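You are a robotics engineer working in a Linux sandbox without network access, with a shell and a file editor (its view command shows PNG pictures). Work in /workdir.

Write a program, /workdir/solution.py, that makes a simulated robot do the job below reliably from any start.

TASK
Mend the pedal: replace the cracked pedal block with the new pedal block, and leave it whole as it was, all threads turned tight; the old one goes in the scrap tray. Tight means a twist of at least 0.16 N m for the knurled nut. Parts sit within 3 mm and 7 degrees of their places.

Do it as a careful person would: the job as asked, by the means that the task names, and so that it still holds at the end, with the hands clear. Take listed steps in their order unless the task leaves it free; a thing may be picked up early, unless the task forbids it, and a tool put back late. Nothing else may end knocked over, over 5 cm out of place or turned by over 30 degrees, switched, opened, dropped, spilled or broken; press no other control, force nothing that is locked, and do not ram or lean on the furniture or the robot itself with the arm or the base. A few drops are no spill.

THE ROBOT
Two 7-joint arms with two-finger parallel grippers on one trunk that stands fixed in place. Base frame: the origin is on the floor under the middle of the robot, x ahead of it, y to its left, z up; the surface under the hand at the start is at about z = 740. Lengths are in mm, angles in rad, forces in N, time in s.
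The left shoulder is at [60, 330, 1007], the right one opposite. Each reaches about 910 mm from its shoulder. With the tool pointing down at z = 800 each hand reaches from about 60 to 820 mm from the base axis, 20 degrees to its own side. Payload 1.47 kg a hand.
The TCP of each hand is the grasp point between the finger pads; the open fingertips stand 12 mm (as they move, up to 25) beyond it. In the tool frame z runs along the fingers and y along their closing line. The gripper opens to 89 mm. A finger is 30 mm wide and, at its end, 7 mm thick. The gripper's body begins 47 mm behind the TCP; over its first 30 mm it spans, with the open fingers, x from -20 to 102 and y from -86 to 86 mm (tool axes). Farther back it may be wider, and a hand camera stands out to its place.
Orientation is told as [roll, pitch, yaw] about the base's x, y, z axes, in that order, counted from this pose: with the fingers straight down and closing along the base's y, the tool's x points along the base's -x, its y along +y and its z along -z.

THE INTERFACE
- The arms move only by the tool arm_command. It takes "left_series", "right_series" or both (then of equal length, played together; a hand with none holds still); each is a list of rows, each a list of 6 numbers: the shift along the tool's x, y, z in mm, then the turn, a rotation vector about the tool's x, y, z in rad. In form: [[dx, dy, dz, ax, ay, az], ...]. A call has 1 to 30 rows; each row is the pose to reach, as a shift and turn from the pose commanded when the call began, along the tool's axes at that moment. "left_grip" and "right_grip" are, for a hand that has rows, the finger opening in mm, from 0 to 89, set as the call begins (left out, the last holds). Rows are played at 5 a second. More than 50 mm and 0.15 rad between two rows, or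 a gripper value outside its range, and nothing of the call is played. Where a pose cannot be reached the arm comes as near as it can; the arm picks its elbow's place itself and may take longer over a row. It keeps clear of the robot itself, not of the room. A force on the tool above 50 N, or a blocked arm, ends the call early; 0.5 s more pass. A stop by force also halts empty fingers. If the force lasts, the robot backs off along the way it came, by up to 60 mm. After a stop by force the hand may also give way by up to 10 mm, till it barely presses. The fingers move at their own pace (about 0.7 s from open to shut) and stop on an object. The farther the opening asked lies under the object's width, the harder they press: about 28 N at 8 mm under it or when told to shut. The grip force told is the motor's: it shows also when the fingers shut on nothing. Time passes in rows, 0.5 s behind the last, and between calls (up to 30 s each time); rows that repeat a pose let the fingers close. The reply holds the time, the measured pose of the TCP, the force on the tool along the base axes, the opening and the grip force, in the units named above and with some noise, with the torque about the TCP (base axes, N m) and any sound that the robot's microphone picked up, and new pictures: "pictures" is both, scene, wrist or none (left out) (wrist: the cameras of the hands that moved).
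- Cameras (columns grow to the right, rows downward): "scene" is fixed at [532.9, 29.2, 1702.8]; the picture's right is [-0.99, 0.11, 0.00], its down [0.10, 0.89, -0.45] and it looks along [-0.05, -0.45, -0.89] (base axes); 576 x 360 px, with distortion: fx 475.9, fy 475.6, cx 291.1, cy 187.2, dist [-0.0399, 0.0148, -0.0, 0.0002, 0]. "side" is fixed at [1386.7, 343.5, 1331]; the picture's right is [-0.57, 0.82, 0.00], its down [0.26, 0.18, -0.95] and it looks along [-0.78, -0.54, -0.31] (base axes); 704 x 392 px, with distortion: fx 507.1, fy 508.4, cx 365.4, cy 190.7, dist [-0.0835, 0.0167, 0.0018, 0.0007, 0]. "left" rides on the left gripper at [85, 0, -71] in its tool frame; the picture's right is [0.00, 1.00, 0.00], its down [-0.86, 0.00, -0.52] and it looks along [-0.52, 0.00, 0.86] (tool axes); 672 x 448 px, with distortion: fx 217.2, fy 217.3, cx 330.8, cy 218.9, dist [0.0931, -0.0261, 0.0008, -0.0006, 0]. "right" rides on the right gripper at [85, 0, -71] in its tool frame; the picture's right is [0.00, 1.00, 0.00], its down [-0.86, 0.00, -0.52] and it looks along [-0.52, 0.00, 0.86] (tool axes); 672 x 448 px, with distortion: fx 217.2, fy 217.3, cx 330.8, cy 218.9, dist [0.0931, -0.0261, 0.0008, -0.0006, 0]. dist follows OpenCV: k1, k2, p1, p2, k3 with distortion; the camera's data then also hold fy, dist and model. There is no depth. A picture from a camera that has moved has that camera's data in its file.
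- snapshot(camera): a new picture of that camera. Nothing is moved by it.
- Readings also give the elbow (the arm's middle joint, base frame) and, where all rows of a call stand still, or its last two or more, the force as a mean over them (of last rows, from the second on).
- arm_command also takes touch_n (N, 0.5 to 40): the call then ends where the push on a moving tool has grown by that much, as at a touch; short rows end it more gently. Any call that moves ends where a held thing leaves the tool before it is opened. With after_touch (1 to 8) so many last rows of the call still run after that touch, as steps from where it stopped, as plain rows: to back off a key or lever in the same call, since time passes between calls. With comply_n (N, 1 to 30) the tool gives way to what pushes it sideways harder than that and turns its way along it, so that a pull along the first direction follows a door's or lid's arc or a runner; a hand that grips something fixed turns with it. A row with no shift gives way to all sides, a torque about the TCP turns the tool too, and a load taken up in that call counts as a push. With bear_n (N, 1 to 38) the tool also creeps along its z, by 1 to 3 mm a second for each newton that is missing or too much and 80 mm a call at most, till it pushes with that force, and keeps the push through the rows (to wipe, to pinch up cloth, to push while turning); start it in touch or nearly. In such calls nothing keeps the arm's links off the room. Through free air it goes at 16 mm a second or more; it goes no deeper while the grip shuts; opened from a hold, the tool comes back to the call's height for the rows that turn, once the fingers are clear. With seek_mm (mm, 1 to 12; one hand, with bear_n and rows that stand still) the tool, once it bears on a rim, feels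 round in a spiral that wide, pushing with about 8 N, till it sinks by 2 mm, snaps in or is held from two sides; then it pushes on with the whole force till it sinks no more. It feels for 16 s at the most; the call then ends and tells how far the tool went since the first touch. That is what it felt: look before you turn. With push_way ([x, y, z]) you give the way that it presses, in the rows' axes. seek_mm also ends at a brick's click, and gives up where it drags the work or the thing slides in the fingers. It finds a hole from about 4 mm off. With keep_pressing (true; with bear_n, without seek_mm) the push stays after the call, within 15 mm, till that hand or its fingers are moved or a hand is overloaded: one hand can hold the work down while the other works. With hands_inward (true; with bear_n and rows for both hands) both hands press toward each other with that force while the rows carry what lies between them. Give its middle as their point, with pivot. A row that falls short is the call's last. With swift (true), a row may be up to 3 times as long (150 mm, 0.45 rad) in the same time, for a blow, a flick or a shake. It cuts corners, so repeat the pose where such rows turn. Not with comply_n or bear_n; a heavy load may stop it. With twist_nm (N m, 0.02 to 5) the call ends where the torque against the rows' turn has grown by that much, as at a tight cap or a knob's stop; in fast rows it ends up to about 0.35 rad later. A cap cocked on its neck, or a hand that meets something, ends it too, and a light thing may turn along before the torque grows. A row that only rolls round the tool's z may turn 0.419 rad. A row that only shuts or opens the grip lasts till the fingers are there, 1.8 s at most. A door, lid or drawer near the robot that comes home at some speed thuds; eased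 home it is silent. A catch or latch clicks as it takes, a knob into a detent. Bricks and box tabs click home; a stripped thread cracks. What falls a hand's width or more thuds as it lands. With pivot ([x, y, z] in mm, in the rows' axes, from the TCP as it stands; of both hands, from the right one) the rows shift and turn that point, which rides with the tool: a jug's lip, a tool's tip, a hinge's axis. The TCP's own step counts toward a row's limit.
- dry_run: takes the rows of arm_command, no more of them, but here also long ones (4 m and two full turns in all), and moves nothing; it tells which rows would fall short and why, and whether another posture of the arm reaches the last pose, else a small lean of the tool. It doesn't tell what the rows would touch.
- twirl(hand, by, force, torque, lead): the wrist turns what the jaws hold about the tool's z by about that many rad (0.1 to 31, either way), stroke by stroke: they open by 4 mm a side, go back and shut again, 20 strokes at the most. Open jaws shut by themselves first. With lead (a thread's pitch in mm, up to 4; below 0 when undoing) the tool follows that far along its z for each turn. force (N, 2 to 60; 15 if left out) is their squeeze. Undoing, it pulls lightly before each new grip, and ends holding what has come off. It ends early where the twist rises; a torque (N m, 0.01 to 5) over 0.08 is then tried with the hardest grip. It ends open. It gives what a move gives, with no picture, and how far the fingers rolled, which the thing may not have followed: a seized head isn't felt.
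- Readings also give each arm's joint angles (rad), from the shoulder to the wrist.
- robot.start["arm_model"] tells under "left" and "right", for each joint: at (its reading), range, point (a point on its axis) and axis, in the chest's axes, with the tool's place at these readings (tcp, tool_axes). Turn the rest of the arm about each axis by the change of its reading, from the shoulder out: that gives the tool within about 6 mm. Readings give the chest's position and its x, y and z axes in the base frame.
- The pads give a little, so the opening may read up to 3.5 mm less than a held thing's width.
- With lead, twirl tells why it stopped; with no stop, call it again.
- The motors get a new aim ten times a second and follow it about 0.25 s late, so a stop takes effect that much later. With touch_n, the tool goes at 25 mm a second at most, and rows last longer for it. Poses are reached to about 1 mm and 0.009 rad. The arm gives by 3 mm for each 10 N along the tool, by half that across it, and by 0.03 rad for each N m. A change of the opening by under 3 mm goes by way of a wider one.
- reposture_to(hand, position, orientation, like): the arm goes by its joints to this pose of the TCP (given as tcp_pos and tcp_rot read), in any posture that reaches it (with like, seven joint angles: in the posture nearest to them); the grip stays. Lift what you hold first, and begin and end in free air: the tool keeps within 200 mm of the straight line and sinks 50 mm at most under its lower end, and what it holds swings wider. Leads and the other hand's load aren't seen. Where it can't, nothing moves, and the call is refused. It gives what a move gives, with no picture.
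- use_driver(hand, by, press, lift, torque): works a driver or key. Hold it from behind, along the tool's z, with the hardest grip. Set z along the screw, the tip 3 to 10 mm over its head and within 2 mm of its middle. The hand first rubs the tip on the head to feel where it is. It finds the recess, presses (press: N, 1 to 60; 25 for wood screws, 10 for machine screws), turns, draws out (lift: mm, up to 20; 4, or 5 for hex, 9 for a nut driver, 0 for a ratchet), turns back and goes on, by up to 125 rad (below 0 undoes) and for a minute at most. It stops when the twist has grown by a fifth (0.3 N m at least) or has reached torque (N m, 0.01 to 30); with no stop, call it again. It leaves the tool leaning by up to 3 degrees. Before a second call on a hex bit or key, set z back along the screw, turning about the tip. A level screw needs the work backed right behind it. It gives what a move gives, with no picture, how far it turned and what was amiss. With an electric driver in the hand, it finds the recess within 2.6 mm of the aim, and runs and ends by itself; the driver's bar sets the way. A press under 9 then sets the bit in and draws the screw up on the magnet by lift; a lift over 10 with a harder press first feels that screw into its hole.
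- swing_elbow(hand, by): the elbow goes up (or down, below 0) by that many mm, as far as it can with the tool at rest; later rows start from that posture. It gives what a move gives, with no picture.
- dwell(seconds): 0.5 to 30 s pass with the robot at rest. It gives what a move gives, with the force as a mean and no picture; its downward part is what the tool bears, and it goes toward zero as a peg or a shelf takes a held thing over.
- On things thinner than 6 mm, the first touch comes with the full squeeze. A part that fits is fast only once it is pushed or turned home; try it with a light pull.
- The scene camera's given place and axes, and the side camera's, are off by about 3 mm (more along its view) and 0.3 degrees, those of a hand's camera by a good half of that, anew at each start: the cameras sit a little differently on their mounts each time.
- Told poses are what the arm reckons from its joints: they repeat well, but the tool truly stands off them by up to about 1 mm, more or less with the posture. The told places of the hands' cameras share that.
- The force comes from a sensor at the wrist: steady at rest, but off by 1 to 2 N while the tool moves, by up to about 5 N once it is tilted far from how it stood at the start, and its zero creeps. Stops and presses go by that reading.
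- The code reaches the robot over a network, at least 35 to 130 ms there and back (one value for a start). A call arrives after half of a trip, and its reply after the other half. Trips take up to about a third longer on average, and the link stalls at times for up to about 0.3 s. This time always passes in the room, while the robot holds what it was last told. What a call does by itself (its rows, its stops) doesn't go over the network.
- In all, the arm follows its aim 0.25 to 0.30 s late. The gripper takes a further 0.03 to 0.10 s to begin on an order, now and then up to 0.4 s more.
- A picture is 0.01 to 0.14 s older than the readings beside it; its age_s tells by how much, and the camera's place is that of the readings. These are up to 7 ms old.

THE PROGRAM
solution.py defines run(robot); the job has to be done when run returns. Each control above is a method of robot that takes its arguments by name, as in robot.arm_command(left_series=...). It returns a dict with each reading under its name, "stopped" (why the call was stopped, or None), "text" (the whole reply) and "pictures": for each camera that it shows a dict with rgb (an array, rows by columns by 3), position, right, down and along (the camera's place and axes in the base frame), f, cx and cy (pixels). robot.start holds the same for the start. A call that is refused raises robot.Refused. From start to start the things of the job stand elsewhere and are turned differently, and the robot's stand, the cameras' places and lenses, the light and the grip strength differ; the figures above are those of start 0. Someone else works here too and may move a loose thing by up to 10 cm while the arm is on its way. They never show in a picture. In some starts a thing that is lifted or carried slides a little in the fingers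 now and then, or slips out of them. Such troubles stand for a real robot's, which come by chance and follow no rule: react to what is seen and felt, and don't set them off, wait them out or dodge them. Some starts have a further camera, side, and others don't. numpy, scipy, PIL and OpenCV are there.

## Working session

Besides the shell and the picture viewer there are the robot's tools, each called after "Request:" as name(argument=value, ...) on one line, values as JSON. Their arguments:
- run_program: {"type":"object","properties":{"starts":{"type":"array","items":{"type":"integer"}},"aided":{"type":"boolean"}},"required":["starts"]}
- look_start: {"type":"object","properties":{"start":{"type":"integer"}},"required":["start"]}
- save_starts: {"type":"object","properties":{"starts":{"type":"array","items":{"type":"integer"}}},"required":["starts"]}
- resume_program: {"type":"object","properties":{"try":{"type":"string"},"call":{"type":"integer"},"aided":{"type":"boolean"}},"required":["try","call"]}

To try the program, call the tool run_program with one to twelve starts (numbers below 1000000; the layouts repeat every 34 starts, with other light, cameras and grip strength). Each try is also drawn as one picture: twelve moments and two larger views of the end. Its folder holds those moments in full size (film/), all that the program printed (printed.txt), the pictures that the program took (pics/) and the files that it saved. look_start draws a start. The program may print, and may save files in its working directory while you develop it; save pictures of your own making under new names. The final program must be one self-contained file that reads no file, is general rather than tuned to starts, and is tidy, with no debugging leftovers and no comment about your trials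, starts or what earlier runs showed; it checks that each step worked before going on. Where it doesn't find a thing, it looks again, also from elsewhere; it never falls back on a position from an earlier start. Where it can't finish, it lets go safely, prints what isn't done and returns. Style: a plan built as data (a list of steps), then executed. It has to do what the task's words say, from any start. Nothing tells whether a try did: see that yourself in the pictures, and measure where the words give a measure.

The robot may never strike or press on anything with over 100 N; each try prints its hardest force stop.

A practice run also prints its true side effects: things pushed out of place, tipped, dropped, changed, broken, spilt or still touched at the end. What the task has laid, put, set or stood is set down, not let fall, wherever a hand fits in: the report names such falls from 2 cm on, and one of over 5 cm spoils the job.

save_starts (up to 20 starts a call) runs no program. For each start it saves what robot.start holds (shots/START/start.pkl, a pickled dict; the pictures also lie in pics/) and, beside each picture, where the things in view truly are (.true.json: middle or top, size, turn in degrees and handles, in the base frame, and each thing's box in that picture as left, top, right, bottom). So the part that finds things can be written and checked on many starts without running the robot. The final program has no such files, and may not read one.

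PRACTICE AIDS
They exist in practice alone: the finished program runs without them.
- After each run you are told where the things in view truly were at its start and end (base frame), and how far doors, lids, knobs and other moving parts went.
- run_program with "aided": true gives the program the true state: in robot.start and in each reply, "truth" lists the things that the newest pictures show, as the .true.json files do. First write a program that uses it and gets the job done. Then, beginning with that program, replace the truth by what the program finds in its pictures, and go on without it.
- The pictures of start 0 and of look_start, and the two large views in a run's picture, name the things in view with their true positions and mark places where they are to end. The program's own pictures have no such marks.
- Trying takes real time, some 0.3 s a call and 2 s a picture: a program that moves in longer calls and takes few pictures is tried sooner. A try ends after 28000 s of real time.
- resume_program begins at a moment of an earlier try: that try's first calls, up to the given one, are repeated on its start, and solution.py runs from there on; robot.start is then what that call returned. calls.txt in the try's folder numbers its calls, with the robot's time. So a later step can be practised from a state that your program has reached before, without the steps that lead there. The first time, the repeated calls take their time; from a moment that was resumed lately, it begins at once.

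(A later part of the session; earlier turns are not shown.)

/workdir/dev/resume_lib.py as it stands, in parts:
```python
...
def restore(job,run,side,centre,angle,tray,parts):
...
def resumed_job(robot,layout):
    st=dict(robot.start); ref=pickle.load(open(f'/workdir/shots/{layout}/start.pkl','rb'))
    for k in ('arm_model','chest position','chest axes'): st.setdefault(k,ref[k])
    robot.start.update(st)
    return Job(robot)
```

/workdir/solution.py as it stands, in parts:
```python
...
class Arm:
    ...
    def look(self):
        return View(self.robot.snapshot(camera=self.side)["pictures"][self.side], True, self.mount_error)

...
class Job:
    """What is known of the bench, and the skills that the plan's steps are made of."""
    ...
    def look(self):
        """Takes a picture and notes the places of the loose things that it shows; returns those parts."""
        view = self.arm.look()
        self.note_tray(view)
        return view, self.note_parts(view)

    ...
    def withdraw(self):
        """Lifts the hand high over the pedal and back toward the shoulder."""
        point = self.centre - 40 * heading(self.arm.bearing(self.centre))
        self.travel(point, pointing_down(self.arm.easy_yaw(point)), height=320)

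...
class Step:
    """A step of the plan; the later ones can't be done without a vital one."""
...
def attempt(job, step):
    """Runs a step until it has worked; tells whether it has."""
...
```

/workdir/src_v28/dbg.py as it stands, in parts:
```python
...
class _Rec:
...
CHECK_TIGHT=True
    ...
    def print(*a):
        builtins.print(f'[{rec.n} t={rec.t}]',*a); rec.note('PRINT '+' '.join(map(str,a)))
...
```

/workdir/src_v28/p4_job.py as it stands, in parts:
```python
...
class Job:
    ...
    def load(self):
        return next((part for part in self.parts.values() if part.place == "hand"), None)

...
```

View /tmp/m279.png

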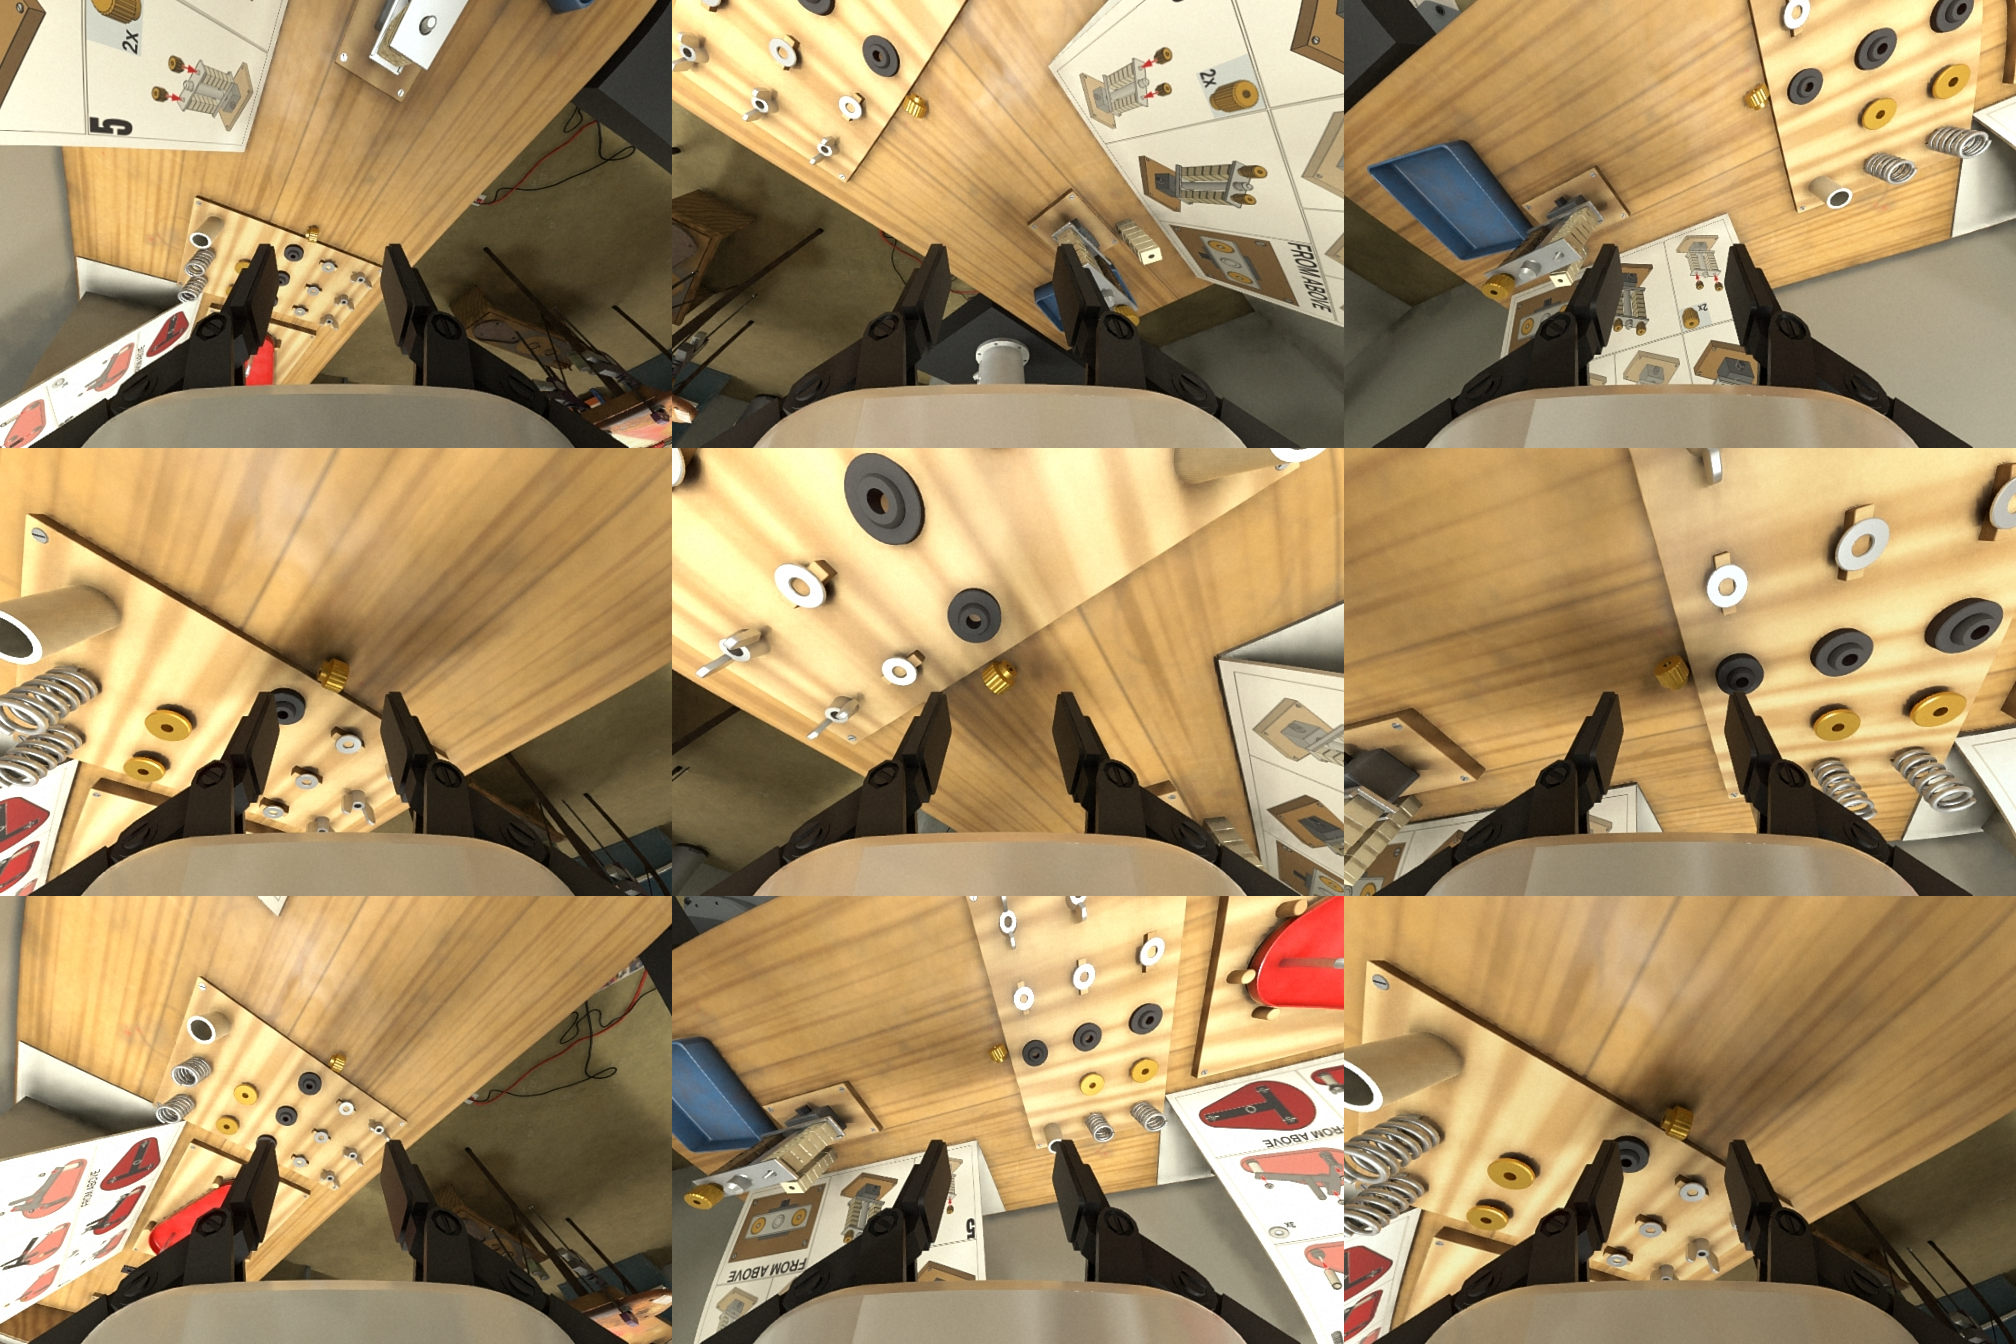

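```bash
cd /workdir && cat build.sh && cat src/dbg.py && cat dev/resume_lib.py && cat dev/edit.py && cat src/p0_head.py && cat src/p2_arm.py
```

```text
#!/bin/bash
cd /workdir/src
if [ "$1" = final ]; then cat p?_*.py > ../solution.py; else cat p?_*.py dbg.py > ../solution.py; fi
python -m py_compile ../solution.py && wc -l ../solution.py


# ======== development only ========
import pickle, sys, traceback
class _Rec:
    def __init__(s, robot):
        s.r=robot; s.start=robot.start; s.Refused=robot.Refused; s.f=open('trace.txt','w'); s.pics=[]; s.job=None; s.n=0; s.t=0; s.last=robot.start
    def who(s):
        fr=sys._getframe(3); o=[]
        while fr and fr.f_code.co_name not in ('attempt','run'):
            o.append(fr.f_code.co_name); fr=fr.f_back
        return '.'.join(x for x in o[::-1] if x not in ('command','move','go'))
    def note(s,x): s.f.write(x+'\n'); s.f.flush()
    def __getattr__(s,name):
        def call(**kw):
            s.n+=1; who=s.who()
            try: r=getattr(s.r,name)(**kw)
            except s.Refused as e:
                s.note(f'{s.n} REFUSED {who} {name} {kw} {e}'); raise
            h=kw.get('hand') or ('left' if 'left_series' in kw else 'right' if 'right_series' in kw else s.job.arm.side)
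            if name=='snapshot':
                a=s.job.arm; T=[t for t in r.get('truth') or [] if 'centre' in t and any(k in t['name'] for k in ('block','knurled nut','end plate','tray'))]
                pic=r['pictures'][kw['camera']]
                s.pics.append(dict(n=s.n,tag=who,pic={k:v for k,v in pic.items() if k!='rgb'},jpg=cv2.imencode('.png',pic['rgb'])[1],p=a.position,R=a.rotation,w=a.width,truth=T,mount=a.mount_error,
                    centre=s.job.centre,angle=s.job.angle,parts={k:(p.place,p.foot,p.axes) for k,p in s.job.parts.items()}))
                ld=s.job.load; x=''
                if ld and T:
                    c=a.position+a.rotation@(ld.middle)
                    t=min(T,key=lambda t:np.linalg.norm(t['centre']-c))
                    x=f" held {t['name']} off(tool)={np.round((t['centre']-c)@a.rotation,1)} tilt={t['tilt']}"
                elif T and 'look_round' in who:
                    t=min(T,key=lambda t:apart(t['centre'],a.position)); x=f" under {t['name']} {t['centre']} tilt={t['tilt']}"
                s.note(f"{s.n} PIC{len(s.pics)-1} {who}{x}")
            elif name!='dry_run':
                s.t=r['t']; rows=kw.get(h+'_series')
                o={k:v for k,v in kw.items() if 'series' not in k and k!='hand'}
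                s.note(f"{s.n} t={r['t']} {who} {o} rows={len(rows) if rows else 0} p={r[h+'_tcp_pos']} r={r[h+'_tcp_rot']} F={r[h+'_force']} w={r[h+'_gripper_width']} gf={r[h+'_finger_force']} q7={r[h+'_joint angles'][6]}"
                       +(f" STOP {r['stopped']}" if r['stopped'] else '')+(' SHORT '+r['text'][:200] if 'reach' in r['text'] else '')+''.join(f' {k}={r[k]}' for k in ('fingers rolled','sound','sounds') if k in r)
                       +(' TEXT '+r['text'][:400] if 'seek_mm' in kw else ''))
            return r
        return call
CHECK_TIGHT=True
def check_tight(rec):
    j=rec.job; a=j.arm
    for name in ('first nut','second nut'):
        nut=j.parts[name]
        if nut.place!='pedal' or nut.turned_in<20 or j.parts['new block'].place!='pedal': return
        def yaw():
            a.look(); T=[t for t in rec.pics[-1]['truth'] if 'nut' in t['name'] and apart(t['centre'],j.seat(name))<5]
            return T and T[0]['yaw']
        j.reach_round_nut(nut,0.3); y0=yaw(); a.grip(0); a.grip(0); t0=a.reading[a.side+'_wrist_torque'][2]; w=a.twist
        a.roll(-0.45,0.016,twist_nm=0.165); st=a.stopped; t1=a.reading[a.side+'_wrist_torque'][2]; w-=a.twist
        a.grip(32); print('TIGHT',name,y0,yaw(),'rolled %.2f'%w,t0,t1,bool(st))
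    j.rise()
_ff=Job.find_fallen
def _find_fallen(job,part):
    _ff(job,part)
    T=[t for e in job.robot.pics[-3:] for t in e['truth']]
    t=min(T,key=lambda t:np.linalg.norm(t['centre']-part.middle),default=None)
    print('FOUND',part.name,part.place,'tilt %.0f'%np.degrees(np.arccos(part.axes[2,2].clip(-1,1))),t and (t['name'][:7],t['tilt'],np.round(part.middle-t['centre']).astype(int).tolist()))
Job.find_fallen=_find_fallen
_bo=Job.bring_over_seat
def _bring(job,part,yaw):
    _bo(job,part,yaw); keep=job.arm.reading
    if 'truth' in job.robot.start: job.arm.look()
Job.bring_over_seat=_bring
_run=run
def run(robot):
    rec=_Rec(robot); init=Job.__init__
    def hook(self,r): init(self,r); rec.job=self
    Job.__init__=hook
    global print
    import builtins
    def print(*a):
        builtins.print(f'[{rec.n} t={rec.t}]',*a); rec.note('PRINT '+' '.join(map(str,a)))
    try:
        _run(rec)
        if CHECK_TIGHT: check_tight(rec)
    except Exception: builtins.print(traceback.format_exc()[-260:]); rec.note(traceback.format_exc())
    finally: pickle.dump(rec.pics,open('log.pkl','wb'))


# ======== development only: rebuild the job's state from an earlier try ========
import json, os
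from PIL import Image
def old_view(run,n,side):
    d=json.load(open(f'/workdir/runs/{run}/pics/{n:03d}_{side}.json')); d['rgb']=np.array(Image.open(f'/workdir/runs/{run}/pics/{n:03d}_{side}.png').convert('RGB'))
    return View(d,True)
def restore(job,run,side,centre,angle,tray,parts):
    ns=sorted(int(f[:3]) for f in os.listdir(f'/workdir/runs/{run}/pics') if f.endswith(side+'.png'))[1:5]
    job.arm=job.arms[side=='right']; job.views=[old_view(run,n,side) for n in ns]; job.centre=np.array(centre,float); job.angle=angle
    s=[]
    for v in job.views[1:]:
        b=see_pedal(v,job.level(job.centre,NUT_TOP),60)
        if b is not None: s.append((v,b[np.argsort(b@heading(angle))]))
    m,job.angle,job.arm.mount_error,_=fit_pedal(s,job.centre,angle,TABLE+NUT_TOP); job.centre=at_height(m,TABLE)
    for v in job.views: v.correct(job.arm.mount_error)
    job.table=TableMap(job.views,job.centre); job.tray=(at_height(tray,TABLE),np.radians(tray[2])); job.guesses=1
    for n,(place,foot) in parts.items():
        job.parts[n].put(place,job.seat(n) if foot is None else foot,turned(UP,job.angle))
def resumed_job(robot,layout):
    st=dict(robot.start); ref=pickle.load(open(f'/workdir/shots/{layout}/start.pkl','rb'))
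    for k in ('arm_model','chest position','chest axes'): st.setdefault(k,ref[k])
    robot.start.update(st)
    return Job(robot)
def sub(path, pairs):
    path='/workdir/src/'+path
    s=open(path).read()
    for a,b in pairs:
        assert s.count(a)==1,(s.count(a),a)
        s=s.replace(a,b)
    open(path,'w').write(s)
def between(path,a,b):
    s=open('/workdir/src/'+path).read()
    i=s.index(a); return s[i:s.index(b,i)]
"""Mend the pedal: swap the cracked block for the new one and screw the pedal together again.

Lengths are in mm and angles in rad. Positions are in the robot's base frame.
"""
from dataclasses import dataclass, replace
from functools import lru_cache, partial
from itertools import product

import cv2
import numpy as np
from scipy import ndimage
from scipy.optimize import least_squares
from scipy.spatial.transform import Rotation

UP = np.array([0.0, 0.0, 1.0])
TABLE = 740.0

# The pedal and its parts; heights count from the table.
ROD_OFFSET = 33.0
BLOCK_SEAT = 50.0
PLATE_SEAT = 122.0
NUT_SEAT = 125.0
STUD_TOP = 133.0
CAP_TOP = 137.0
NUT_TOP = 143.0
THREAD = 12 * np.pi
TIGHTENING = (0.22,) * 6 + (0.2, 0.2, 0.19, 0.18, 0.18, 0.175, 0.17, 0.17, 0.165, 0.165)
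TRAY_HALF = np.array([55.0, 75.0])
TRAY_FLOOR = 4.0
TRAY_RIM = 30.0


def wrap(angle, period=2 * np.pi):
    return (angle + period / 2) % period - period / 2


def heading(angle):
    return np.array([np.cos(angle), np.sin(angle), 0.0])


def turned(axis, angle):
    return Rotation.from_rotvec(np.multiply(axis, angle)).as_matrix()


def turn_between(first, second):
    """The rotation vector, in the base frame, that takes one set of axes to another."""
    return Rotation.from_matrix(second @ first.T).as_rotvec()


def pose_distance(position, rotation, other_position, other_rotation):
    """How far two poses lie apart, at their origin or 100 mm from it."""
    return max(np.linalg.norm(position - other_position), 100 * np.linalg.norm(turn_between(rotation, other_rotation)))


def at_height(point, z):
    return np.array([point[0], point[1], z], float)


def apart(a, b):
    return float(np.hypot(a[0] - b[0], a[1] - b[1]))


def prism_gap(points, centre, turn, half, top):
    """How far points lie outside a box that stands on the table."""
    local = np.abs((points - centre) @ turned(UP, turn))
    outside = np.column_stack([local[:, :2] - half, points[:, 2] - top])
    return np.linalg.norm(np.maximum(outside, 0), axis=1) + np.minimum(outside.max(1), 0)


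# ---------------------------------------------------------------- the arm

FINGER_TIP = 25.0
FINGERS_DOWN = np.diag([-1.0, 1.0, -1.0])
WRIST_RANGE = 2.65
SHORTEST_SPAN = 130.0
LONGEST_SPAN = 649.0
WIDEST_GRIP = 89.0
STILL = np.zeros(6)


class Setback(Exception):
    """A step didn't work out; it may be tried again."""


def pointing_down(yaw, lean=0.0):
    """The tool's axes with the fingers down, leaned about their closing line."""
    return turned(UP, yaw) @ turned([0, 1, 0], lean) @ FINGERS_DOWN


def yaw_of(rotation):
    return np.arctan2(-rotation[0, 1], rotation[1, 1])


def is_leaned(rotation):
    return rotation[2, 2] > -0.98


def finger_tip(opening):
    """How far the fingertips stand beyond the TCP; they draw back as they open wide."""
    return FINGER_TIP - 0.275 * max(opening - 42, 0)


@lru_cache(maxsize=32)
def hand_points(opening):
    """Points on the outside of the hand, in the tool's axes."""
    gap = opening / 2
    finger = [(-15, 15, gap, gap + 8, 0, finger_tip(opening)), (-15, 15, gap, gap + 13, -16, 0),
              (-12, 12, gap, gap + 20, -35, -16), (-8, 8, gap, gap + 32, -47, -33), (-8, 8, gap, gap + 43, -92, -45)]
    body = [(-23, 23, -54, 54, -70, -47), (-36, 36, -55, 55, -150, -70), (-59, -36, -21, 21, -121, -79),
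            (36, 107, -15, 15, -125, -61), (-50, 50, -50, 50, -290, -150)]
    mirrored = [(x0, x1, -y1, -y0, z0, z1) for x0, x1, y0, y1, z0, z1 in finger]
    points = []
    for box in np.reshape(finger + mirrored + body, (-1, 3, 2)):
        ticks = [np.linspace(low, high, int((high - low) / 14) + 2) for low, high in box]
        cells = np.stack(np.meshgrid(*ticks), -1).reshape(-1, 3)
        points.append(cells[((cells == box[:, 0]) | (cells == box[:, 1])).any(1)])
    return np.vstack(points)


class Arm:
    """One arm, moved by poses in the base frame."""

    def __init__(self, robot, side):
        self.robot, self.side, self.reading = robot, side, robot.start
        self.sense = 1 if side == "left" else -1
        shoulder = robot.start["arm_model"][side]["point"][0]
        self.shoulder = np.add(robot.start["chest position"], np.dot(shoulder, robot.start["chest axes"]))
        self.mount_error = np.zeros(6)
        self.take_aim(1.0)

    @property
    def position(self):
        return np.array(self.reading[self.side + "_tcp_pos"], float)

    @property
    def rotation(self):
        return Rotation.from_euler("xyz", self.reading[self.side + "_tcp_rot"]).as_matrix() @ FINGERS_DOWN

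    @property
    def width(self):
        return self.reading[self.side + "_gripper_width"]

    @property
    def twist(self):
        """The last joint's angle, counted anticlockwise from above."""
        return self.sense * self.reading[self.side + "_joint angles"][6]

    @property
    def stopped(self):
        return self.reading.get("stopped")

    def look(self):
        return View(self.robot.snapshot(camera=self.side)["pictures"][self.side], True, self.mount_error)

    def bearing(self, point):
        return np.arctan2(point[1] - self.shoulder[1], point[0] - self.shoulder[0])

    def nearest(self, point, least, most):
        """The point nearest to this one that lies within a range of distances from the shoulder, seen from above."""
        distance = np.clip(apart(point, self.shoulder), least, most)
        return at_height(self.shoulder + distance * heading(self.bearing(point)), point[2])

    def easy_yaw(self, point):
        """The yaw that has the wrist near the middle of its range over a point."""
        return self.bearing(point) + np.pi

    def span(self, position, rotation):
        """The distance from the shoulder to the wrist's bend, which sits 247 behind the TCP and 76 beside the tool."""
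        to_wrist = position - 247 * rotation[:, 2] - self.shoulder
        along = to_wrist @ rotation[:, 2]
        return np.hypot(along, np.linalg.norm(to_wrist - along * rotation[:, 2]) - 76)

    def slack(self, position, rotation):
        """How far a pose lies inside the reach."""
        span = self.span(position, rotation)
        return min(LONGEST_SPAN - span, span - SHORTEST_SPAN)

    def within_reach(self, position, rotation):
        """The pose, tipped outward about the fingers' ends by as little as the reach asks for."""
        pivot = position + 20 * rotation[:, 2]
        axis = np.cross(heading(self.bearing(position)), UP)
        for tip in np.arange(0.0, 0.7, 0.004):
            tipped = turned(axis, tip) @ rotation
            if self.span(pivot - 20 * tipped[:, 2], tipped) <= LONGEST_SPAN - 5:
                return pivot - 20 * tipped[:, 2], tipped
        raise Setback("a place is out of reach")

    def take_aim(self, share):
        """Moves the reckoning of the commanded pose toward the measured one; rows count from the commanded pose."""
        if share < 1:
            self.aim = self.aim + share * (self.position - self.aim)
            self.aim_rotation = turned(turn_between(self.aim_rotation, self.rotation), share) @ self.aim_rotation
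        else:
            self.aim, self.aim_rotation = self.position, self.rotation
        self.doubt = max(share / (1 + share), 0.15)

    def command(self, rows, grip=None, **options):
        """Plays rows; tells whether they ran to their end."""
        options[self.side + "_series"] = np.asarray(rows, float).tolist()
        if grip is not None:
            options[self.side + "_grip"] = float(min(grip, WIDEST_GRIP))
        self.reading = self.robot.arm_command(**options)
        self.aim = self.aim + self.aim_rotation @ rows[-1][:3]
        self.aim_rotation = self.aim_rotation @ turned(rows[-1][3:], 1)
        if self.stopped or "bear_n" in options or not self.is_at(self.aim, self.aim_rotation):
            self.take_aim(1.0)
        elif np.linalg.norm(self.reading[self.side + "_force"]) < 1.5:
            self.take_aim(self.doubt)
        return not self.stopped

    def is_at(self, position, rotation, within=4.0):
        return pose_distance(position, rotation, self.position, self.rotation) < within

    def grip(self, opening):
        self.command([STILL], opening)

    def move(self, position, rotation, step=40.0, swing=None, hold=0, grip=None, **options):
        """Goes straight to a pose; swing is the way round the vertical, where the shorter one won't do."""
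        start, start_rotation = self.aim, self.aim_rotation
        position, rotation = self.within_reach(position, rotation)
        if swing is None:
            swing = wrap(yaw_of(rotation) - yaw_of(start_rotation))
        rest = turn_between(start_rotation, turned(UP, -swing) @ rotation)
        count = int(max(np.linalg.norm(position - start) / step, (abs(swing) + np.linalg.norm(rest)) / 0.13)) + 1
        shares = np.r_[np.arange(1, count + 1) / count, np.ones(hold)]
        for first in range(0, len(shares), 24):
            rows = [self.row_to(start + share * (position - start),
                                turned(UP, share * swing) @ turned(rest, share) @ start_rotation)
                    for share in shares[first:first + 24]]
            if not self.command(rows, grip, **options):
                return False
        return True

    def row_to(self, position, rotation):
        return (np.array([position - self.aim, turn_between(self.aim_rotation, rotation)]) @ self.aim_rotation).ravel()

    def roll(self, angle, step=0.41, lead=0.0, before=(), **options):
        """Rolls anticlockwise from above, rising by lead for each turn, after the rows given in before."""
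        rows = list(before)
        start = rows[-1] if rows else np.zeros(6)
        count = int(abs(angle) / step) + 1
        rows += [start - np.array([0, 0, lead / (2 * np.pi), 0, 0, 1]) * angle * (k + 1) / count for k in range(count)]
        return self.command(rows, **options)

    def sweep(self, position, rotation, grip=None):
        """Goes to a pose through free air, the way round that keeps the wrist inside its range."""
        sideways = wrap(self.bearing(position) - self.bearing(self.position))
        swing = min(wrap(yaw_of(rotation) - yaw_of(self.rotation)) + np.array([-2, 0, 2]) * np.pi,
                    key=lambda angle: abs(self.twist + angle - sideways))
        early = np.clip(self.twist + swing, -WRIST_RANGE, WRIST_RANGE) - self.twist
        if abs(early) > 0.5 and self.rotation[2, 2] < -0.97:
            yaw = yaw_of(self.rotation)
            if not self.roll(early, grip=grip):
                return False
            swing -= early + wrap(yaw_of(self.rotation) - yaw - early)
        return self.move(position, rotation, swing=swing, grip=grip)

    def twirl(self, angle, torque):
        self.reading = self.robot.twirl(hand=self.side, by=angle, force=30, torque=torque, lead=1.0)
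        self.take_aim(1.0)
```

```bash
cd /workdir && sed -n 1,140p src/p3_parts.py && sed -n 320,365p src/p1_vision.py && sed -n 654,673p src/p4_job.py && sed -n 704,726p src/p4_job.py && sed -n 878,959p src/p4_job.py
```

```text
# ---------------------------------------------------------------- the parts

@dataclass(frozen=True)
class Kind:
    """The shape of a part, whose own axes have their origin in the middle of its underside."""
    pieces: tuple       # the corners of its convex pieces
    half: tuple         # half its length and width
    height: float
    width: float        # where the fingers take it when it stands
    depth: float        # how far the fingertips then reach under its top
    turns: int          # how many turns about its axis are alike
    holes: tuple
    hole_radius: float
    see: object         # finds standing ones in a view
    sure: float         # the score from which such a find counts
    lies: tuple         # its axes in each way that it can come to rest
    rests: tuple        # tilts to set it down at, best first, each with how far off it still settles there
    holds: tuple        # ways to take it once fallen: point, closing line and width


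def cylinder(radius, bottom, top):
    return np.vstack([circle(height * UP, radius, 12) for height in (bottom, top)])


def cuboid(half_length, half_width, top):
    return np.array(list(product((-half_length, half_length), (-half_width, half_width), (0.0, top))))


STANDING = np.eye(3)
TIPPED = turned([0, 1, 0], 0.86)
LEANING = turned([0, 1, 0], 1.1)
PROPPED = turned([0, 1, 0], 1.35)
ON_ITS_SIDE = turned([0, 1, 0], np.pi / 2)
ON_ITS_EDGE = turned([1, 0, 0], 2.11)
UPSIDE_DOWN = turned([0, 1, 0], np.pi)
ALL_ROUND = [heading(k * np.pi / 6) for k in range(6)]
CAP_HOLDS = tuple((14 * UP, line, 17.2) for line in ALL_ROUND)

NUT = Kind(
    pieces=(cylinder(7.5, 0, 6), cylinder(11.2, 6, 18)), half=(11, 11), height=18, width=22.0, depth=10, turns=12,
    holes=((0, 0, 18),), hole_radius=3.0, see=see_nuts, sure=0.4,
    lies=(STANDING, TIPPED, ON_ITS_SIDE, UPSIDE_DOWN), rests=((0, 0.35), (np.pi / 2, 0.4), (np.pi, 0.01)),
    holds=((9 * UP, UP, 18.0), *((z * UP, line, 22.0) for z in (6, 9, 12, 17.5) for line in ALL_ROUND)))
PLATE = Kind(
    pieces=(cuboid(49, 14, 3), cylinder(8.6, 3, 15)), half=(49, 14), height=15, width=17.2, depth=10, turns=2,
    holes=((-ROD_OFFSET, 0, 3), (ROD_OFFSET, 0, 3)), hole_radius=3.8, see=see_plates, sure=0.52,
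    lies=(STANDING, ON_ITS_EDGE, UPSIDE_DOWN), rests=((0, 1.2), (np.pi, 0.01)),
    holds=(*(((x, 0, 1.5), (0, 1, 0), 28.0) for x in (-35, 0, 35)),
           *(((x, y, 1.5), UP, 3.0) for x in (-28, 28) for y in (-7, 7))))
BLOCK = Kind(
    pieces=(cuboid(12, 12, 72),), half=(12, 12), height=72, width=24.0, depth=30, turns=4,
    holes=((0, 0, 72),), hole_radius=3.4, see=see_blocks, sure=0.7,
    lies=(STANDING, LEANING, PROPPED, ON_ITS_SIDE), rests=((0, 0.01), (np.pi / 2, 0.01)),
    holds=((36 * UP, UP, 72.0), *((z * UP, line, 24.0) for z in (15, 36, 57) for line in ((1, 0, 0), (0, 1, 0))),
           *((36 * UP + 11 * heading(k * np.pi / 2), *way) for k in range(4)
             for way in ((UP, 72.0), (heading((k + 1) * np.pi / 2), 24.0)))))


@dataclass(eq=False)
class Part:
    """A part, its place and its pose; in the hand, the pose is in the tool's axes.

    The places are pedal, hand, tray, table (standing there), unseen (standing, but not where it was),
    fallen (in a known pose from which it can't be taken as usual) and lost.
    """
    name: str
    kind: Kind
    tint: object        # tells the pixels that may show it
    sure: float         # the match from which its outline counts as found
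    place: str = "unseen"
    foot: np.ndarray = None
    axes: np.ndarray = None
    width: float = 0.0
    release: np.ndarray = None
    turned_in: float = 0.0

    def put(self, place, foot, axes):
        self.place, self.foot, self.axes = place, np.array(foot, float), axes

    def hold(self, foot, axes, width, release=None):
        """Notes a hold; release is the tool's axes for setting down a part that was taken as it had fallen."""
        self.put("hand", foot, axes)
        self.width, self.release = width, release

    @property
    def setting_axes(self):
        return self.axes.T if self.release is None else self.release

    @property
    def holds(self):
        """The ways to take the part as it has fallen; a plate that is the right way up also has its cap."""
        return self.kind.holds + CAP_HOLDS * (self.kind is PLATE and bool(self.axes[2, 2] > 0.7))

    def alike_poses(self):
        """The part as it is and, for a block, which is the same at both ends, turned over."""
        return [self] + [replace(self, foot=self.top, axes=self.axes @ UPSIDE_DOWN)] * (self.kind is BLOCK)

    @property
    def top(self):
        return self.foot + self.kind.height * self.axes[:, 2]

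    @property
    def middle(self):
        return (self.foot + self.top) / 2

    @property
    def points(self):
        return self.foot + np.vstack(self.kind.pieces) @ self.axes.T

    @property
    def turn(self):
        return np.arctan2(self.axes[1, 0], self.axes[0, 0])


def release_for(part, rotation, rests):
    """How to set down a part taken with these tool axes at the best of these tilts that the table lets the hand reach.

    Gives a cost and the tool's axes, which are None if there is no way.
    """
    direction = rotation @ part.axes[:, 2]
    tilt = np.arccos(np.clip(direction[2], -1, 1))
    axis = np.cross(direction, UP)
    size = np.linalg.norm(axis) + 1e-9
    hand = hand_points(part.width + 14)
    fingers = hand[:, 2] > 0
    for rank, (rest, leeway) in enumerate(rests):
        axes = [axis / size] if size > 0.2 or abs(tilt - rest) < 0.3 else [rotation[:, 1], -rotation[:, 1]]
        for short, axis in product(np.arange(0, leeway, 0.04), axes):
            release = turned(axis, tilt - rest - short) @ rotation
            heights = hand @ release[2] - (part.points @ release[2]).min()
            drop, margin = -heights[fingers].min(), heights[~fingers].min()
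            if drop < 4 and margin > 8 and release[2, 2] < -0.05 and abs(release[2, 1]) < 0.55:
                return 600 * rank + 100 * short + 100 * (1 + release[2, 2]) ** 2 + 300 / min(margin, 30), release
    return np.inf, None


# ---------------------------------------------------------------- finding a part that has fallen

    _, x = max((climb(cover, start) for start in starts), key=lambda fit: fit[0])
    return at_height(x, poses[0][0][2]), x[2] / 90


class TableMap:
    """Where the table shows bare wood round the pedal, and where the leaflet's lower edge runs."""

    STEP = 4.0

    def __init__(self, views, centre):
        self.centre = centre
        self.points = grid(centre, 400, self.STEP)
        colours = np.array([view.sample(self.points) for view in views])
        wood = is_wood(colours).sum(0) > 0.4 * (colours[..., LIGHT] > -1.3).sum(0)
        wood = ndimage.binary_opening(ndimage.binary_closing(wood), iterations=2)
        self.room = ndimage.distance_transform_edt(np.pad(wood, 1))[1:-1, 1:-1] * self.STEP
        pale = (is_pale(colours) & (colours[..., LIGHT] > -0.6) & (colours[..., YELLOW] > -0.45)).any(0)
        paper = self.points[ndimage.binary_opening(pale & ~wood, iterations=4)] - centre
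        self.to_leaflet, self.leaflet_edge = np.zeros(3), 999.0
        if len(paper) > 300:
            self.fit_leaflet(self.points[wood] - centre, np.median(paper, axis=0))

    def fit_leaflet(self, wood, paper):
        """Takes the line at which the wood ends most sharply on the paper's side."""
        edges, best = np.arange(48.0, 300.0, 2.0), 0
        for angle in np.arctan2(paper[1], paper[0]) + np.radians(np.arange(-50, 51, 2)):
            normal = heading(angle)
            depths = np.sort(wood[np.abs(wood @ np.cross(UP, normal)) < 200] @ normal)
            before, at, after = (np.searchsorted(depths, edges + shift) for shift in (-14, 0, 14))
            drop = (at - before) - (after - at)
            if drop.max() > best:
                best, self.to_leaflet, self.leaflet_edge = drop.max(), normal, edges[drop.argmax()]

    def bare(self, points):
        """The radius of bare table round each point."""
        cells = (np.reshape(points, (-1, 3))[:, 1::-1] - self.points[0, 0, 1::-1]) / self.STEP
        return ndimage.map_coordinates(self.room, cells.T, order=1)

    def rule_out(self, point):
        self.room = np.minimum(self.room, np.linalg.norm((self.points - point)[..., :2], axis=-1) - 20)

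    def leaflet_gap(self, points):
        """How far points lie before or above the leaflet, which leans back from its lower edge."""
        height = points[:, 2] - self.centre[2]
        before = self.leaflet_edge + 0.48 * height - (points - self.centre) @ self.to_leaflet
        return np.maximum(0.9 * before, height - 270)
            self.parts[name].turned_in = THREAD

    def survey_table(self):
        """Maps the bare table, and finds the new block and the tray."""
        self.table = TableMap(self.views, self.centre)
        block = self.parts["new block"]
        block.put("unseen", self.new_guess(), STANDING)
        for view in self.views[::-1]:
            self.note_tray(view)
            self.note_parts(view)
        if block.place == "unseen":
            self.search(block)
        for lookout in self.lookouts(self.centre, 140)[1:]:
            if not self.tray:
                self.hover_to_see(lookout, 280)
        if not self.tray:
            raise Setback("the scrap tray is nowhere to be seen")

    # ---- steps: the nuts

        return arm.move(arm.aim + lift * UP, arm.aim_rotation, step=1.5, touch_n=3.5) and self.has_hold(NUT.width)

    def unscrew(self, nut):
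        """Ends with the nut in the hand, above its stud."""
        arm = self.arm
        self.reach_round_nut(nut, -0.6)
        self.shut_on(nut, NUT.width)
        arm.roll(1.2, step=0.2)
        while nut.turned_in > -THREAD:
            self.stroke(nut, 1, 12)
            hold = arm.position
            if nut.turned_in < 8 and self.comes_away(9):
                nut.turned_in = 0.0
                return nut.hold([0, 0, hold[2] - self.centre[2] - STUD_TOP + 1.5], FINGERS_DOWN, NUT.width)
        raise Setback(f"the {nut.name} doesn't come off")

    def take_off_nut(self, name):
        nut = self.parts[name]
        if nut.place == "pedal":
            self.unscrew(nut)
        self.put_by(nut)

    def start_thread(self, nut):
    # ---- steps: finishing

    def check_pedal(self):
        for yaw in (self.angle + np.pi / 2, self.angle):
            self.travel(self.centre, pointing_down(self.handiest(self.centre, yaw, 2)), 60, 210)
            bores = see_pedal(self.arm.look(), self.level(self.centre, NUT_TOP), 60)
            if bores is not None and apart(bores.mean(0), self.centre) < 2:
                return
        raise Setback("the nuts don't sit as they did")

    def withdraw(self):
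        """Lifts the hand high over the pedal and back toward the shoulder."""
        point = self.centre - 40 * heading(self.arm.bearing(self.centre))
        self.travel(point, pointing_down(self.arm.easy_yaw(point)), height=320)

    def leave_safely(self):
        """Puts down what the hand holds, and lifts the hand clear."""
        if self.load:
            self.set_aside(self.load)
        elif self.table:
            self.arm.grip(max(self.arm.width, 31))
        if self.table:
            self.rise()


# ---------------------------------------------------------------- the plan

@dataclass(frozen=True)
class Step:
    """A step of the plan; the later ones can't be done without a vital one."""
    what: str
    skill: object
    arguments: tuple = ()
    vital: bool = True


PLAN = [
    Step("find the pedal", Job.find_pedal),
    Step("measure the pedal", Job.measure_pedal),
    Step("tell which block is cracked", Job.find_cracked_block),
    Step("find the new block, the tray and room on the table", Job.survey_table),
    Step("take off the first nut", Job.take_off_nut, ("first nut",)),
    Step("take off the second nut", Job.take_off_nut, ("second nut",)),
    Step("take off the end plate", Job.take_off_plate, ("end plate",)),
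    Step("take off the cracked block", Job.take_off_block, ("cracked block",)),
    Step("put the cracked block in the scrap tray", Job.scrap, ("cracked block",), vital=False),
    Step("put on the new block", Job.put_on, ("new block",)),
    Step("put on the end plate", Job.put_on, ("end plate",)),
    Step("screw on the second nut", Job.put_on_nut, ("second nut",)),
    Step("screw on the first nut", Job.put_on_nut, ("first nut",)),
    Step("tighten the first nut", Job.tighten, ("first nut",), vital=False),
    Step("tighten the second nut", Job.tighten, ("second nut",), vital=False),
    Step("check the pedal", Job.check_pedal, vital=False),
    Step("lift the hand clear", Job.withdraw),
]
LET_GO = Step("let go safely", Job.leave_safely)
ATTEMPTS = 10


def attempt(job, step):
    """Runs a step until it has worked; tells whether it has."""
    for _ in range(ATTEMPTS):
        try:
            step.skill(job, *step.arguments)
            return True
        except (Setback, job.robot.Refused) as trouble:
            print(f"{step.what}: {trouble}")
    return False


def run(robot):
    job, undone = Job(robot), []
    for number, step in enumerate(PLAN):
        if not attempt(job, step):
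            attempt(job, LET_GO)
            undone += PLAN[number:] if step.vital else [step]
            if step.vital:
                break
    if undone:
        print("Not done:", "; ".join(step.what for step in undone))
    else:
        print("The pedal is mended, and the cracked block is in the scrap tray.")
```

```bash
cd /workdir && ls dev | tr '\n' ' '; ls -t dev/*.py | head -8; grep -l "resumed_job" dev/* /tmp/*.py 2>/dev/null; ls shots | tr '\n' ' '; python -c "print(279%34)"; python - <<'E'
import json,glob
for f in glob.glob('/workdir/shots/7/pics/*scene*.true.json'):
    d=json.load(open(f))
    for t in (d if isinstance(d,list) else d.get('things',d)): print(t)
E
```

```text
a.png b.png base.py build3.sh build4.sh c1.py drop1.py drop2.py drop3.py drop4.py drops.py edit.py ex1.py ex2.py ex3.py ex4.py ex5.py exlib.py fit.py lay.py lib.py lint.py m0.png m1.png m2.png mount.pkl resume2.py resume230.py resume257.py resume_lib.py resume_tight.py show.py t_223.py t_229.py t_229b.py t_230.py t_230b.py t_230c.py t_251.py t_base.py t_blk.py t_brass.py t_c35.py t_cal.py t_crop.py t_d.py t_dbg.py t_det.py t_diff.py t_dingy.py t_dist.py t_drag.py t_e.py t_fallen.py t_lean.py t_lies.py t_map.py t_masks.py t_masks2.py t_moved.py t_near.py t_noway.py t_nut.py t_park.py t_pedal.py t_plan.py t_plan2.py t_push.py t_room.py t_seq.py t_slips.py t_top.py t_top2.py t_top3.py t_tray2.py t_tray3.py t_tray4.py t_tray5.py t_tray6.py t_tray7.py t_tray8.py t_ways.py t_why.py t_why2.py t_why3.py t_z.py tight1.py tight2.py tight_lib.py util.py v1.py v2.py v3.py v4.py v5.py dev/resume_tight.py
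dev/t_lies.py
dev/t_c35.py
dev/drop4.py
dev/t_why.py
dev/t_why3.py
dev/t_top2.py
dev/t_blk.py
dev/resume2.py
dev/resume257.py
dev/resume_lib.py
dev/resume_tight.py
0 1 10 11 12 13 14 15 16 17 18 19 2 20 21 22 23 24 25 26 27 28 29 3 30 31 32 33 4 5 6 7 8 9 7
{'name': 'pedal block', 'centre': [390.0, 533.0, 826.0], 'size': [24.0, 24.0, 72.0], 'yaw': -90.0, 'tilt': 0, 'foot_top_z': [790.0, 862.0], 'box': [242, 265, 255, 282]}
{'name': 'pedal block', 'centre': [451.0, 451.0, 776.0], 'size': [24.0, 24.0, 72.0], 'yaw': -107.0, 'tilt': 0, 'foot_top_z': [740.0, 812.0], 'box': [252, 238, 262, 253]}
{'name': 'pedal barrel', 'centre': [390.0, 500.0, 825.0], 'size': [18.0, 18.0, 71.0], 'yaw': -90.0, 'tilt': 0, 'foot_top_z': [790.0, 861.0], 'box': [255, 259, 261, 273]}
{'name': 'pedal end plate', 'centre': [390.0, 500.0, 870.0], 'size': [98.0, 28.0, 16.0], 'yaw': -90.0, 'tilt': 0, 'foot_top_z': [862.0, 878.0], 'box': [239, 245, 274, 270]}
{'name': 'knurled nut', 'centre': [390.0, 533.0, 874.0], 'size': [22.0, 22.0, 18.0], 'yaw': -90.0, 'tilt': 0, 'foot_top_z': [865.0, 883.0], 'box': [243, 256, 251, 265]}
{'name': 'knurled nut', 'centre': [390.0, 467.0, 874.0], 'size': [22.0, 22.0, 18.0], 'yaw': -90.0, 'tilt': 0, 'foot_top_z': [865.0, 883.0], 'box': [261, 242, 271, 251]}
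{'name': 'cracked pedal block', 'centre': [390.0, 467.0, 826.0], 'size': [24.0, 24.0, 72.0], 'yaw': -90.0, 'tilt': 0, 'foot_top_z': [790.0, 862.0], 'box': [261, 250, 272, 268]}
{'name': 'scrap tray', 'top': [317.0, 375.0, 744.0], 'size': [104.0, 144.0], 'yaw': -101.0}
{'name': 'scrap tray', 'centre': [317.0, 375.0, 755.0], 'size': [110.0, 150.0, 30.0], 'yaw': -101.0, 'tilt': 0, 'foot_top_z': [740.0, 770.0], 'box': [279, 237, 339, 297]}
{'name': 'leaflet', 'centre': [585.0, 482.0, 873.0], 'size': [420.0, 193.0, 265.0], 'yaw': -92.0, 'tilt': 0, 'foot_top_z': [740.0, 1005.0], 'box': [129, 130, 293, 297]}
```

```bash
cd /workdir && cat dev/resume257.py; echo ------; cat dev/resume230.py | head -40; echo -----; cat dev/build3.sh; sed -n 285,340p src/p4_job.py
```

```text
def run(robot):
    job=resumed_job(robot,19)
    restore(job,'027_start257','left',(629,7,740),np.radians(45),(447,-37,-110),{'first nut':('table',(725,187,740)),'second nut':('table',(714,126,740)),'end plate':('lost',(629,7,740)),'new block':('table',(615,155,740)),'cracked block':('pedal',None)})
    job.look_round(job.centre,NUT_TOP+48)
    job.look_round(job.centre,220)
------
def run(robot):
    st=dict(robot.start); ref=pickle.load(open('/workdir/shots/26/start.pkl','rb'))
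    for k in ('arm_model','chest position','chest axes'): st.setdefault(k,ref[k])
    robot.start.update(st)
    job=Job(robot)
    restore(job,'024_start230','left',(594,42,740),np.radians(45),(396,-4,-130),{'first nut':('table',(487,102,740)),'second nut':('lost',(571,19,740)),'end plate':('pedal',None),'new block':('pedal',None),'cracked block':('tray',(411,-17,744))})
    attempt(job,Step('stand it up',Job.put_by,(job.parts['second nut'],)))
    print({n:(p.place,p.foot.round()) for n,p in job.parts.items()}); job.withdraw(); job.arm.look()
-----
cd /workdir; cat src/p?_*.py dev/drop3.py src/dbg.py | sed "s/^CHECK_TIGHT=True/CHECK_TIGHT=False/; s/builtins.print(f'\[{rec.n} t={rec.t}\]',\*a);/builtins.print(rec.n,*[str(x).split(': ')[-1][:70] for x in a]);/" > solution.py; python -m py_compile solution.py
                    awkward = 45 + 60 * abs(lean) + kind.depth - depth if lean or depth < kind.depth else 0
                    if gap > 3:
                        choices.append((400 / min(gap, 40) + 5 * twist ** 2 + awkward, yaw, lean, depth))
        if not choices:
            part.place = "fallen"
            raise Setback(f"the {part.name} stands where the hand can't take it as usual")
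        return min(choices)[1:]

    def search(self, part):
        """Looks for a standing part where it was last, then from places all round."""
        for point in self.lookouts(part.foot, 110):
            if part in self.hover_to_see(point)[1]:
                return
            part.place = "unseen"
        part.place = "lost"
        raise Setback(f"the {part.name} isn't seen standing anywhere")

    def pick_up(self, part):
        """Takes a part from the table; tells whether it is held straight and deep.

        A part that doesn't show on the way down, but does at the same place from elsewhere, is taken at that place.
        """
        opening, confirmed = part.kind.width + 14, False
        for _ in range(4):
            yaw, lean, depth = self.best_grip(part)
            planned = part.foot.copy()
            position, rotation = self.grip_pose(part, yaw, lean, depth)
            self.travel(position, rotation, opening)
            for hover in (None, depth + 25):
                if hover:
                    self.lower(position + hover * UP, rotation, 0)
                turn = part.turn
                if part not in self.look()[1] and not confirmed:
                    part.place = "unseen"
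                    self.put_by(part)
                    confirmed = apart(part.foot, planned) < 5
                    break
                if apart(part.foot, planned) > 8 or abs(part.turn - turn) > 0.2:
                    break
                yaw += part.turn - turn
                position, rotation = self.grip_pose(part, yaw, lean, depth)
            else:
                self.lower(position, rotation, depth + 25)
                self.take_hold(part)
                self.go(position + 20 * UP, rotation, step=7)
                return not lean and depth == part.kind.depth
        raise Setback(f"the {part.name} doesn't keep its place")

    def free_spot(self, part):
        """A bare place near the pedal, and the tool's yaw, to put the held part down and take it again.

        A part that will still lie goes crosswise to the arm, where the hand can lean either way to stand it up.
        A nut, which rolls when it falls, keeps back from the table's open edge.
        """
        arm, choices = self.arm, []
        spots = grid(self.centre, 240, 12).reshape(-1, 3)
```

```bash
cd /workdir && cat > dev/resume279.py <<'E'
ATTEMPTS=3
def run(robot):
    job=resumed_job(robot.r if hasattr(robot,'r') else robot,7) if False else resumed_job(robot,7)
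    restore(job,'040_start279','left',(390,500,740),np.radians(90),(317,375,-101),{'first nut':('lost',(368,773,740)),'second nut':('pedal',None),'end plate':('pedal',None),'new block':('table',(451,451,740)),'cracked block':('pedal',None)})
    attempt(job,Step('stand it up',Job.put_by,(job.parts['first nut'],)))
    print({n:(p.place,p.foot.round()) for n,p in job.parts.items()}); job.withdraw(); job.arm.look()
E
sed -i 's/job=resumed_job(robot.r.*/job=resumed_job(robot,7)/' dev/resume279.py
cat > dev/build279.sh <<'E'
cd /workdir; cat src/p?_*.py dev/resume_lib.py ${1:-dev/resume279.py} src/dbg.py | sed "s/^CHECK_TIGHT=True/CHECK_TIGHT=False/; s/ w={r\[h+'_gripper_width'\]}/ M={r[h+'_wrist_torque']} w={r[h+'_gripper_width']}/" > solution.py; python -m py_compile solution.py
E
bash dev/build279.sh && grep -c "_wrist_torque" solution.py
```

```text
3
```

Request:
resume_program(try="040_start279", call=68, aided=true)

```text
start 279: the program ran to its end; ended at 346 s after 109 calls; force stops 0; side effects: none; picture: runs/041_start279/film.png
truly, at the start (base frame, mm): pedal block middle [390.0, 533.0, 826.0], turned -90.0 degrees; pedal block middle [451.0, 451.0, 776.0], turned -107.0 degrees; pedal barrel middle [390.0, 500.0, 825.0], turned -90.0 degrees; pedal end plate middle [390.0, 500.0, 870.0], turned -90.0 degrees; knurled nut middle [390.0, 533.0, 874.0], turned -90.0 degrees; knurled nut middle [390.0, 467.0, 874.0], turned -90.0 degrees; cracked pedal block middle [390.0, 467.0, 826.0], turned -90.0 degrees; scrap tray top [317.0, 375.0, 744.0], turned -101.0 degrees; leaflet middle [585.0, 482.0, 873.0], turned -92.0 degrees; scrap tray middle [317.0, 375.0, 755.0], turned -101.0 degrees; rubber pad middle [380.0, 818.0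, 755.0], turned -90.0 degrees; saddle washer middle [317.0, 818.0, 758.0], turned -90.0 degrees; nose spacer middle [506.0, 818.0, 771.0], turned -90.0 degrees
truly, at the end (base frame, mm): pedal block middle [390.0, 533.0, 826.0], turned -90.0 degrees; pedal block middle [451.0, 451.0, 776.0], turned -107.0 degrees; pedal barrel middle [390.0, 500.0, 825.0], turned -90.0 degrees; pedal end plate middle [390.0, 500.0, 870.0], turned -90.0 degrees; knurled nut middle [368.0, 773.0, 751.0], turned 101.0 degrees; knurled nut middle [390.0, 467.0, 874.0], turned -90.0 degrees; cracked pedal block middle [390.0, 467.0, 826.0], turned -90.0 degrees; scrap tray top [317.0, 375.0, 744.0], turned -101.0 degrees; leaflet middle [585.0, 482.0, 873.0], turned -92.0 degrees; scrap tray middle [317.0, 375.0, 755.0], turned -101.0 degrees
[27 t=184.8] FOUND first nut fallen tilt 90 ('knurled', 90, [0, 0, 0])
[34 t=202.5] stand it up: the fingers don't get down round the first nut
[63 t=253.7] FOUND first nut fallen tilt 90 ('knurled', 90, [0, 1, 0])
[69 t=270.7] stand it up: the fingers don't get down round the first nut
[97 t=319.3] FOUND first nut fallen tilt 90 ('knurled', 90, [0, 1, 0])
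[103 t=336.4] stand it up: the fingers don't get down round the first nut
[103 t=336.4] {'first nut': ('lost', array([377., 776., 751.])), 'second nut': ('pedal', array([390., 467., 865.])), 'end plate': ('pedal', array([390., 500., 862.])), 'cracked block': ('pedal', array([390., 467., 790.])), 'new block': ('table', array([451., 451., 740.]))}
```

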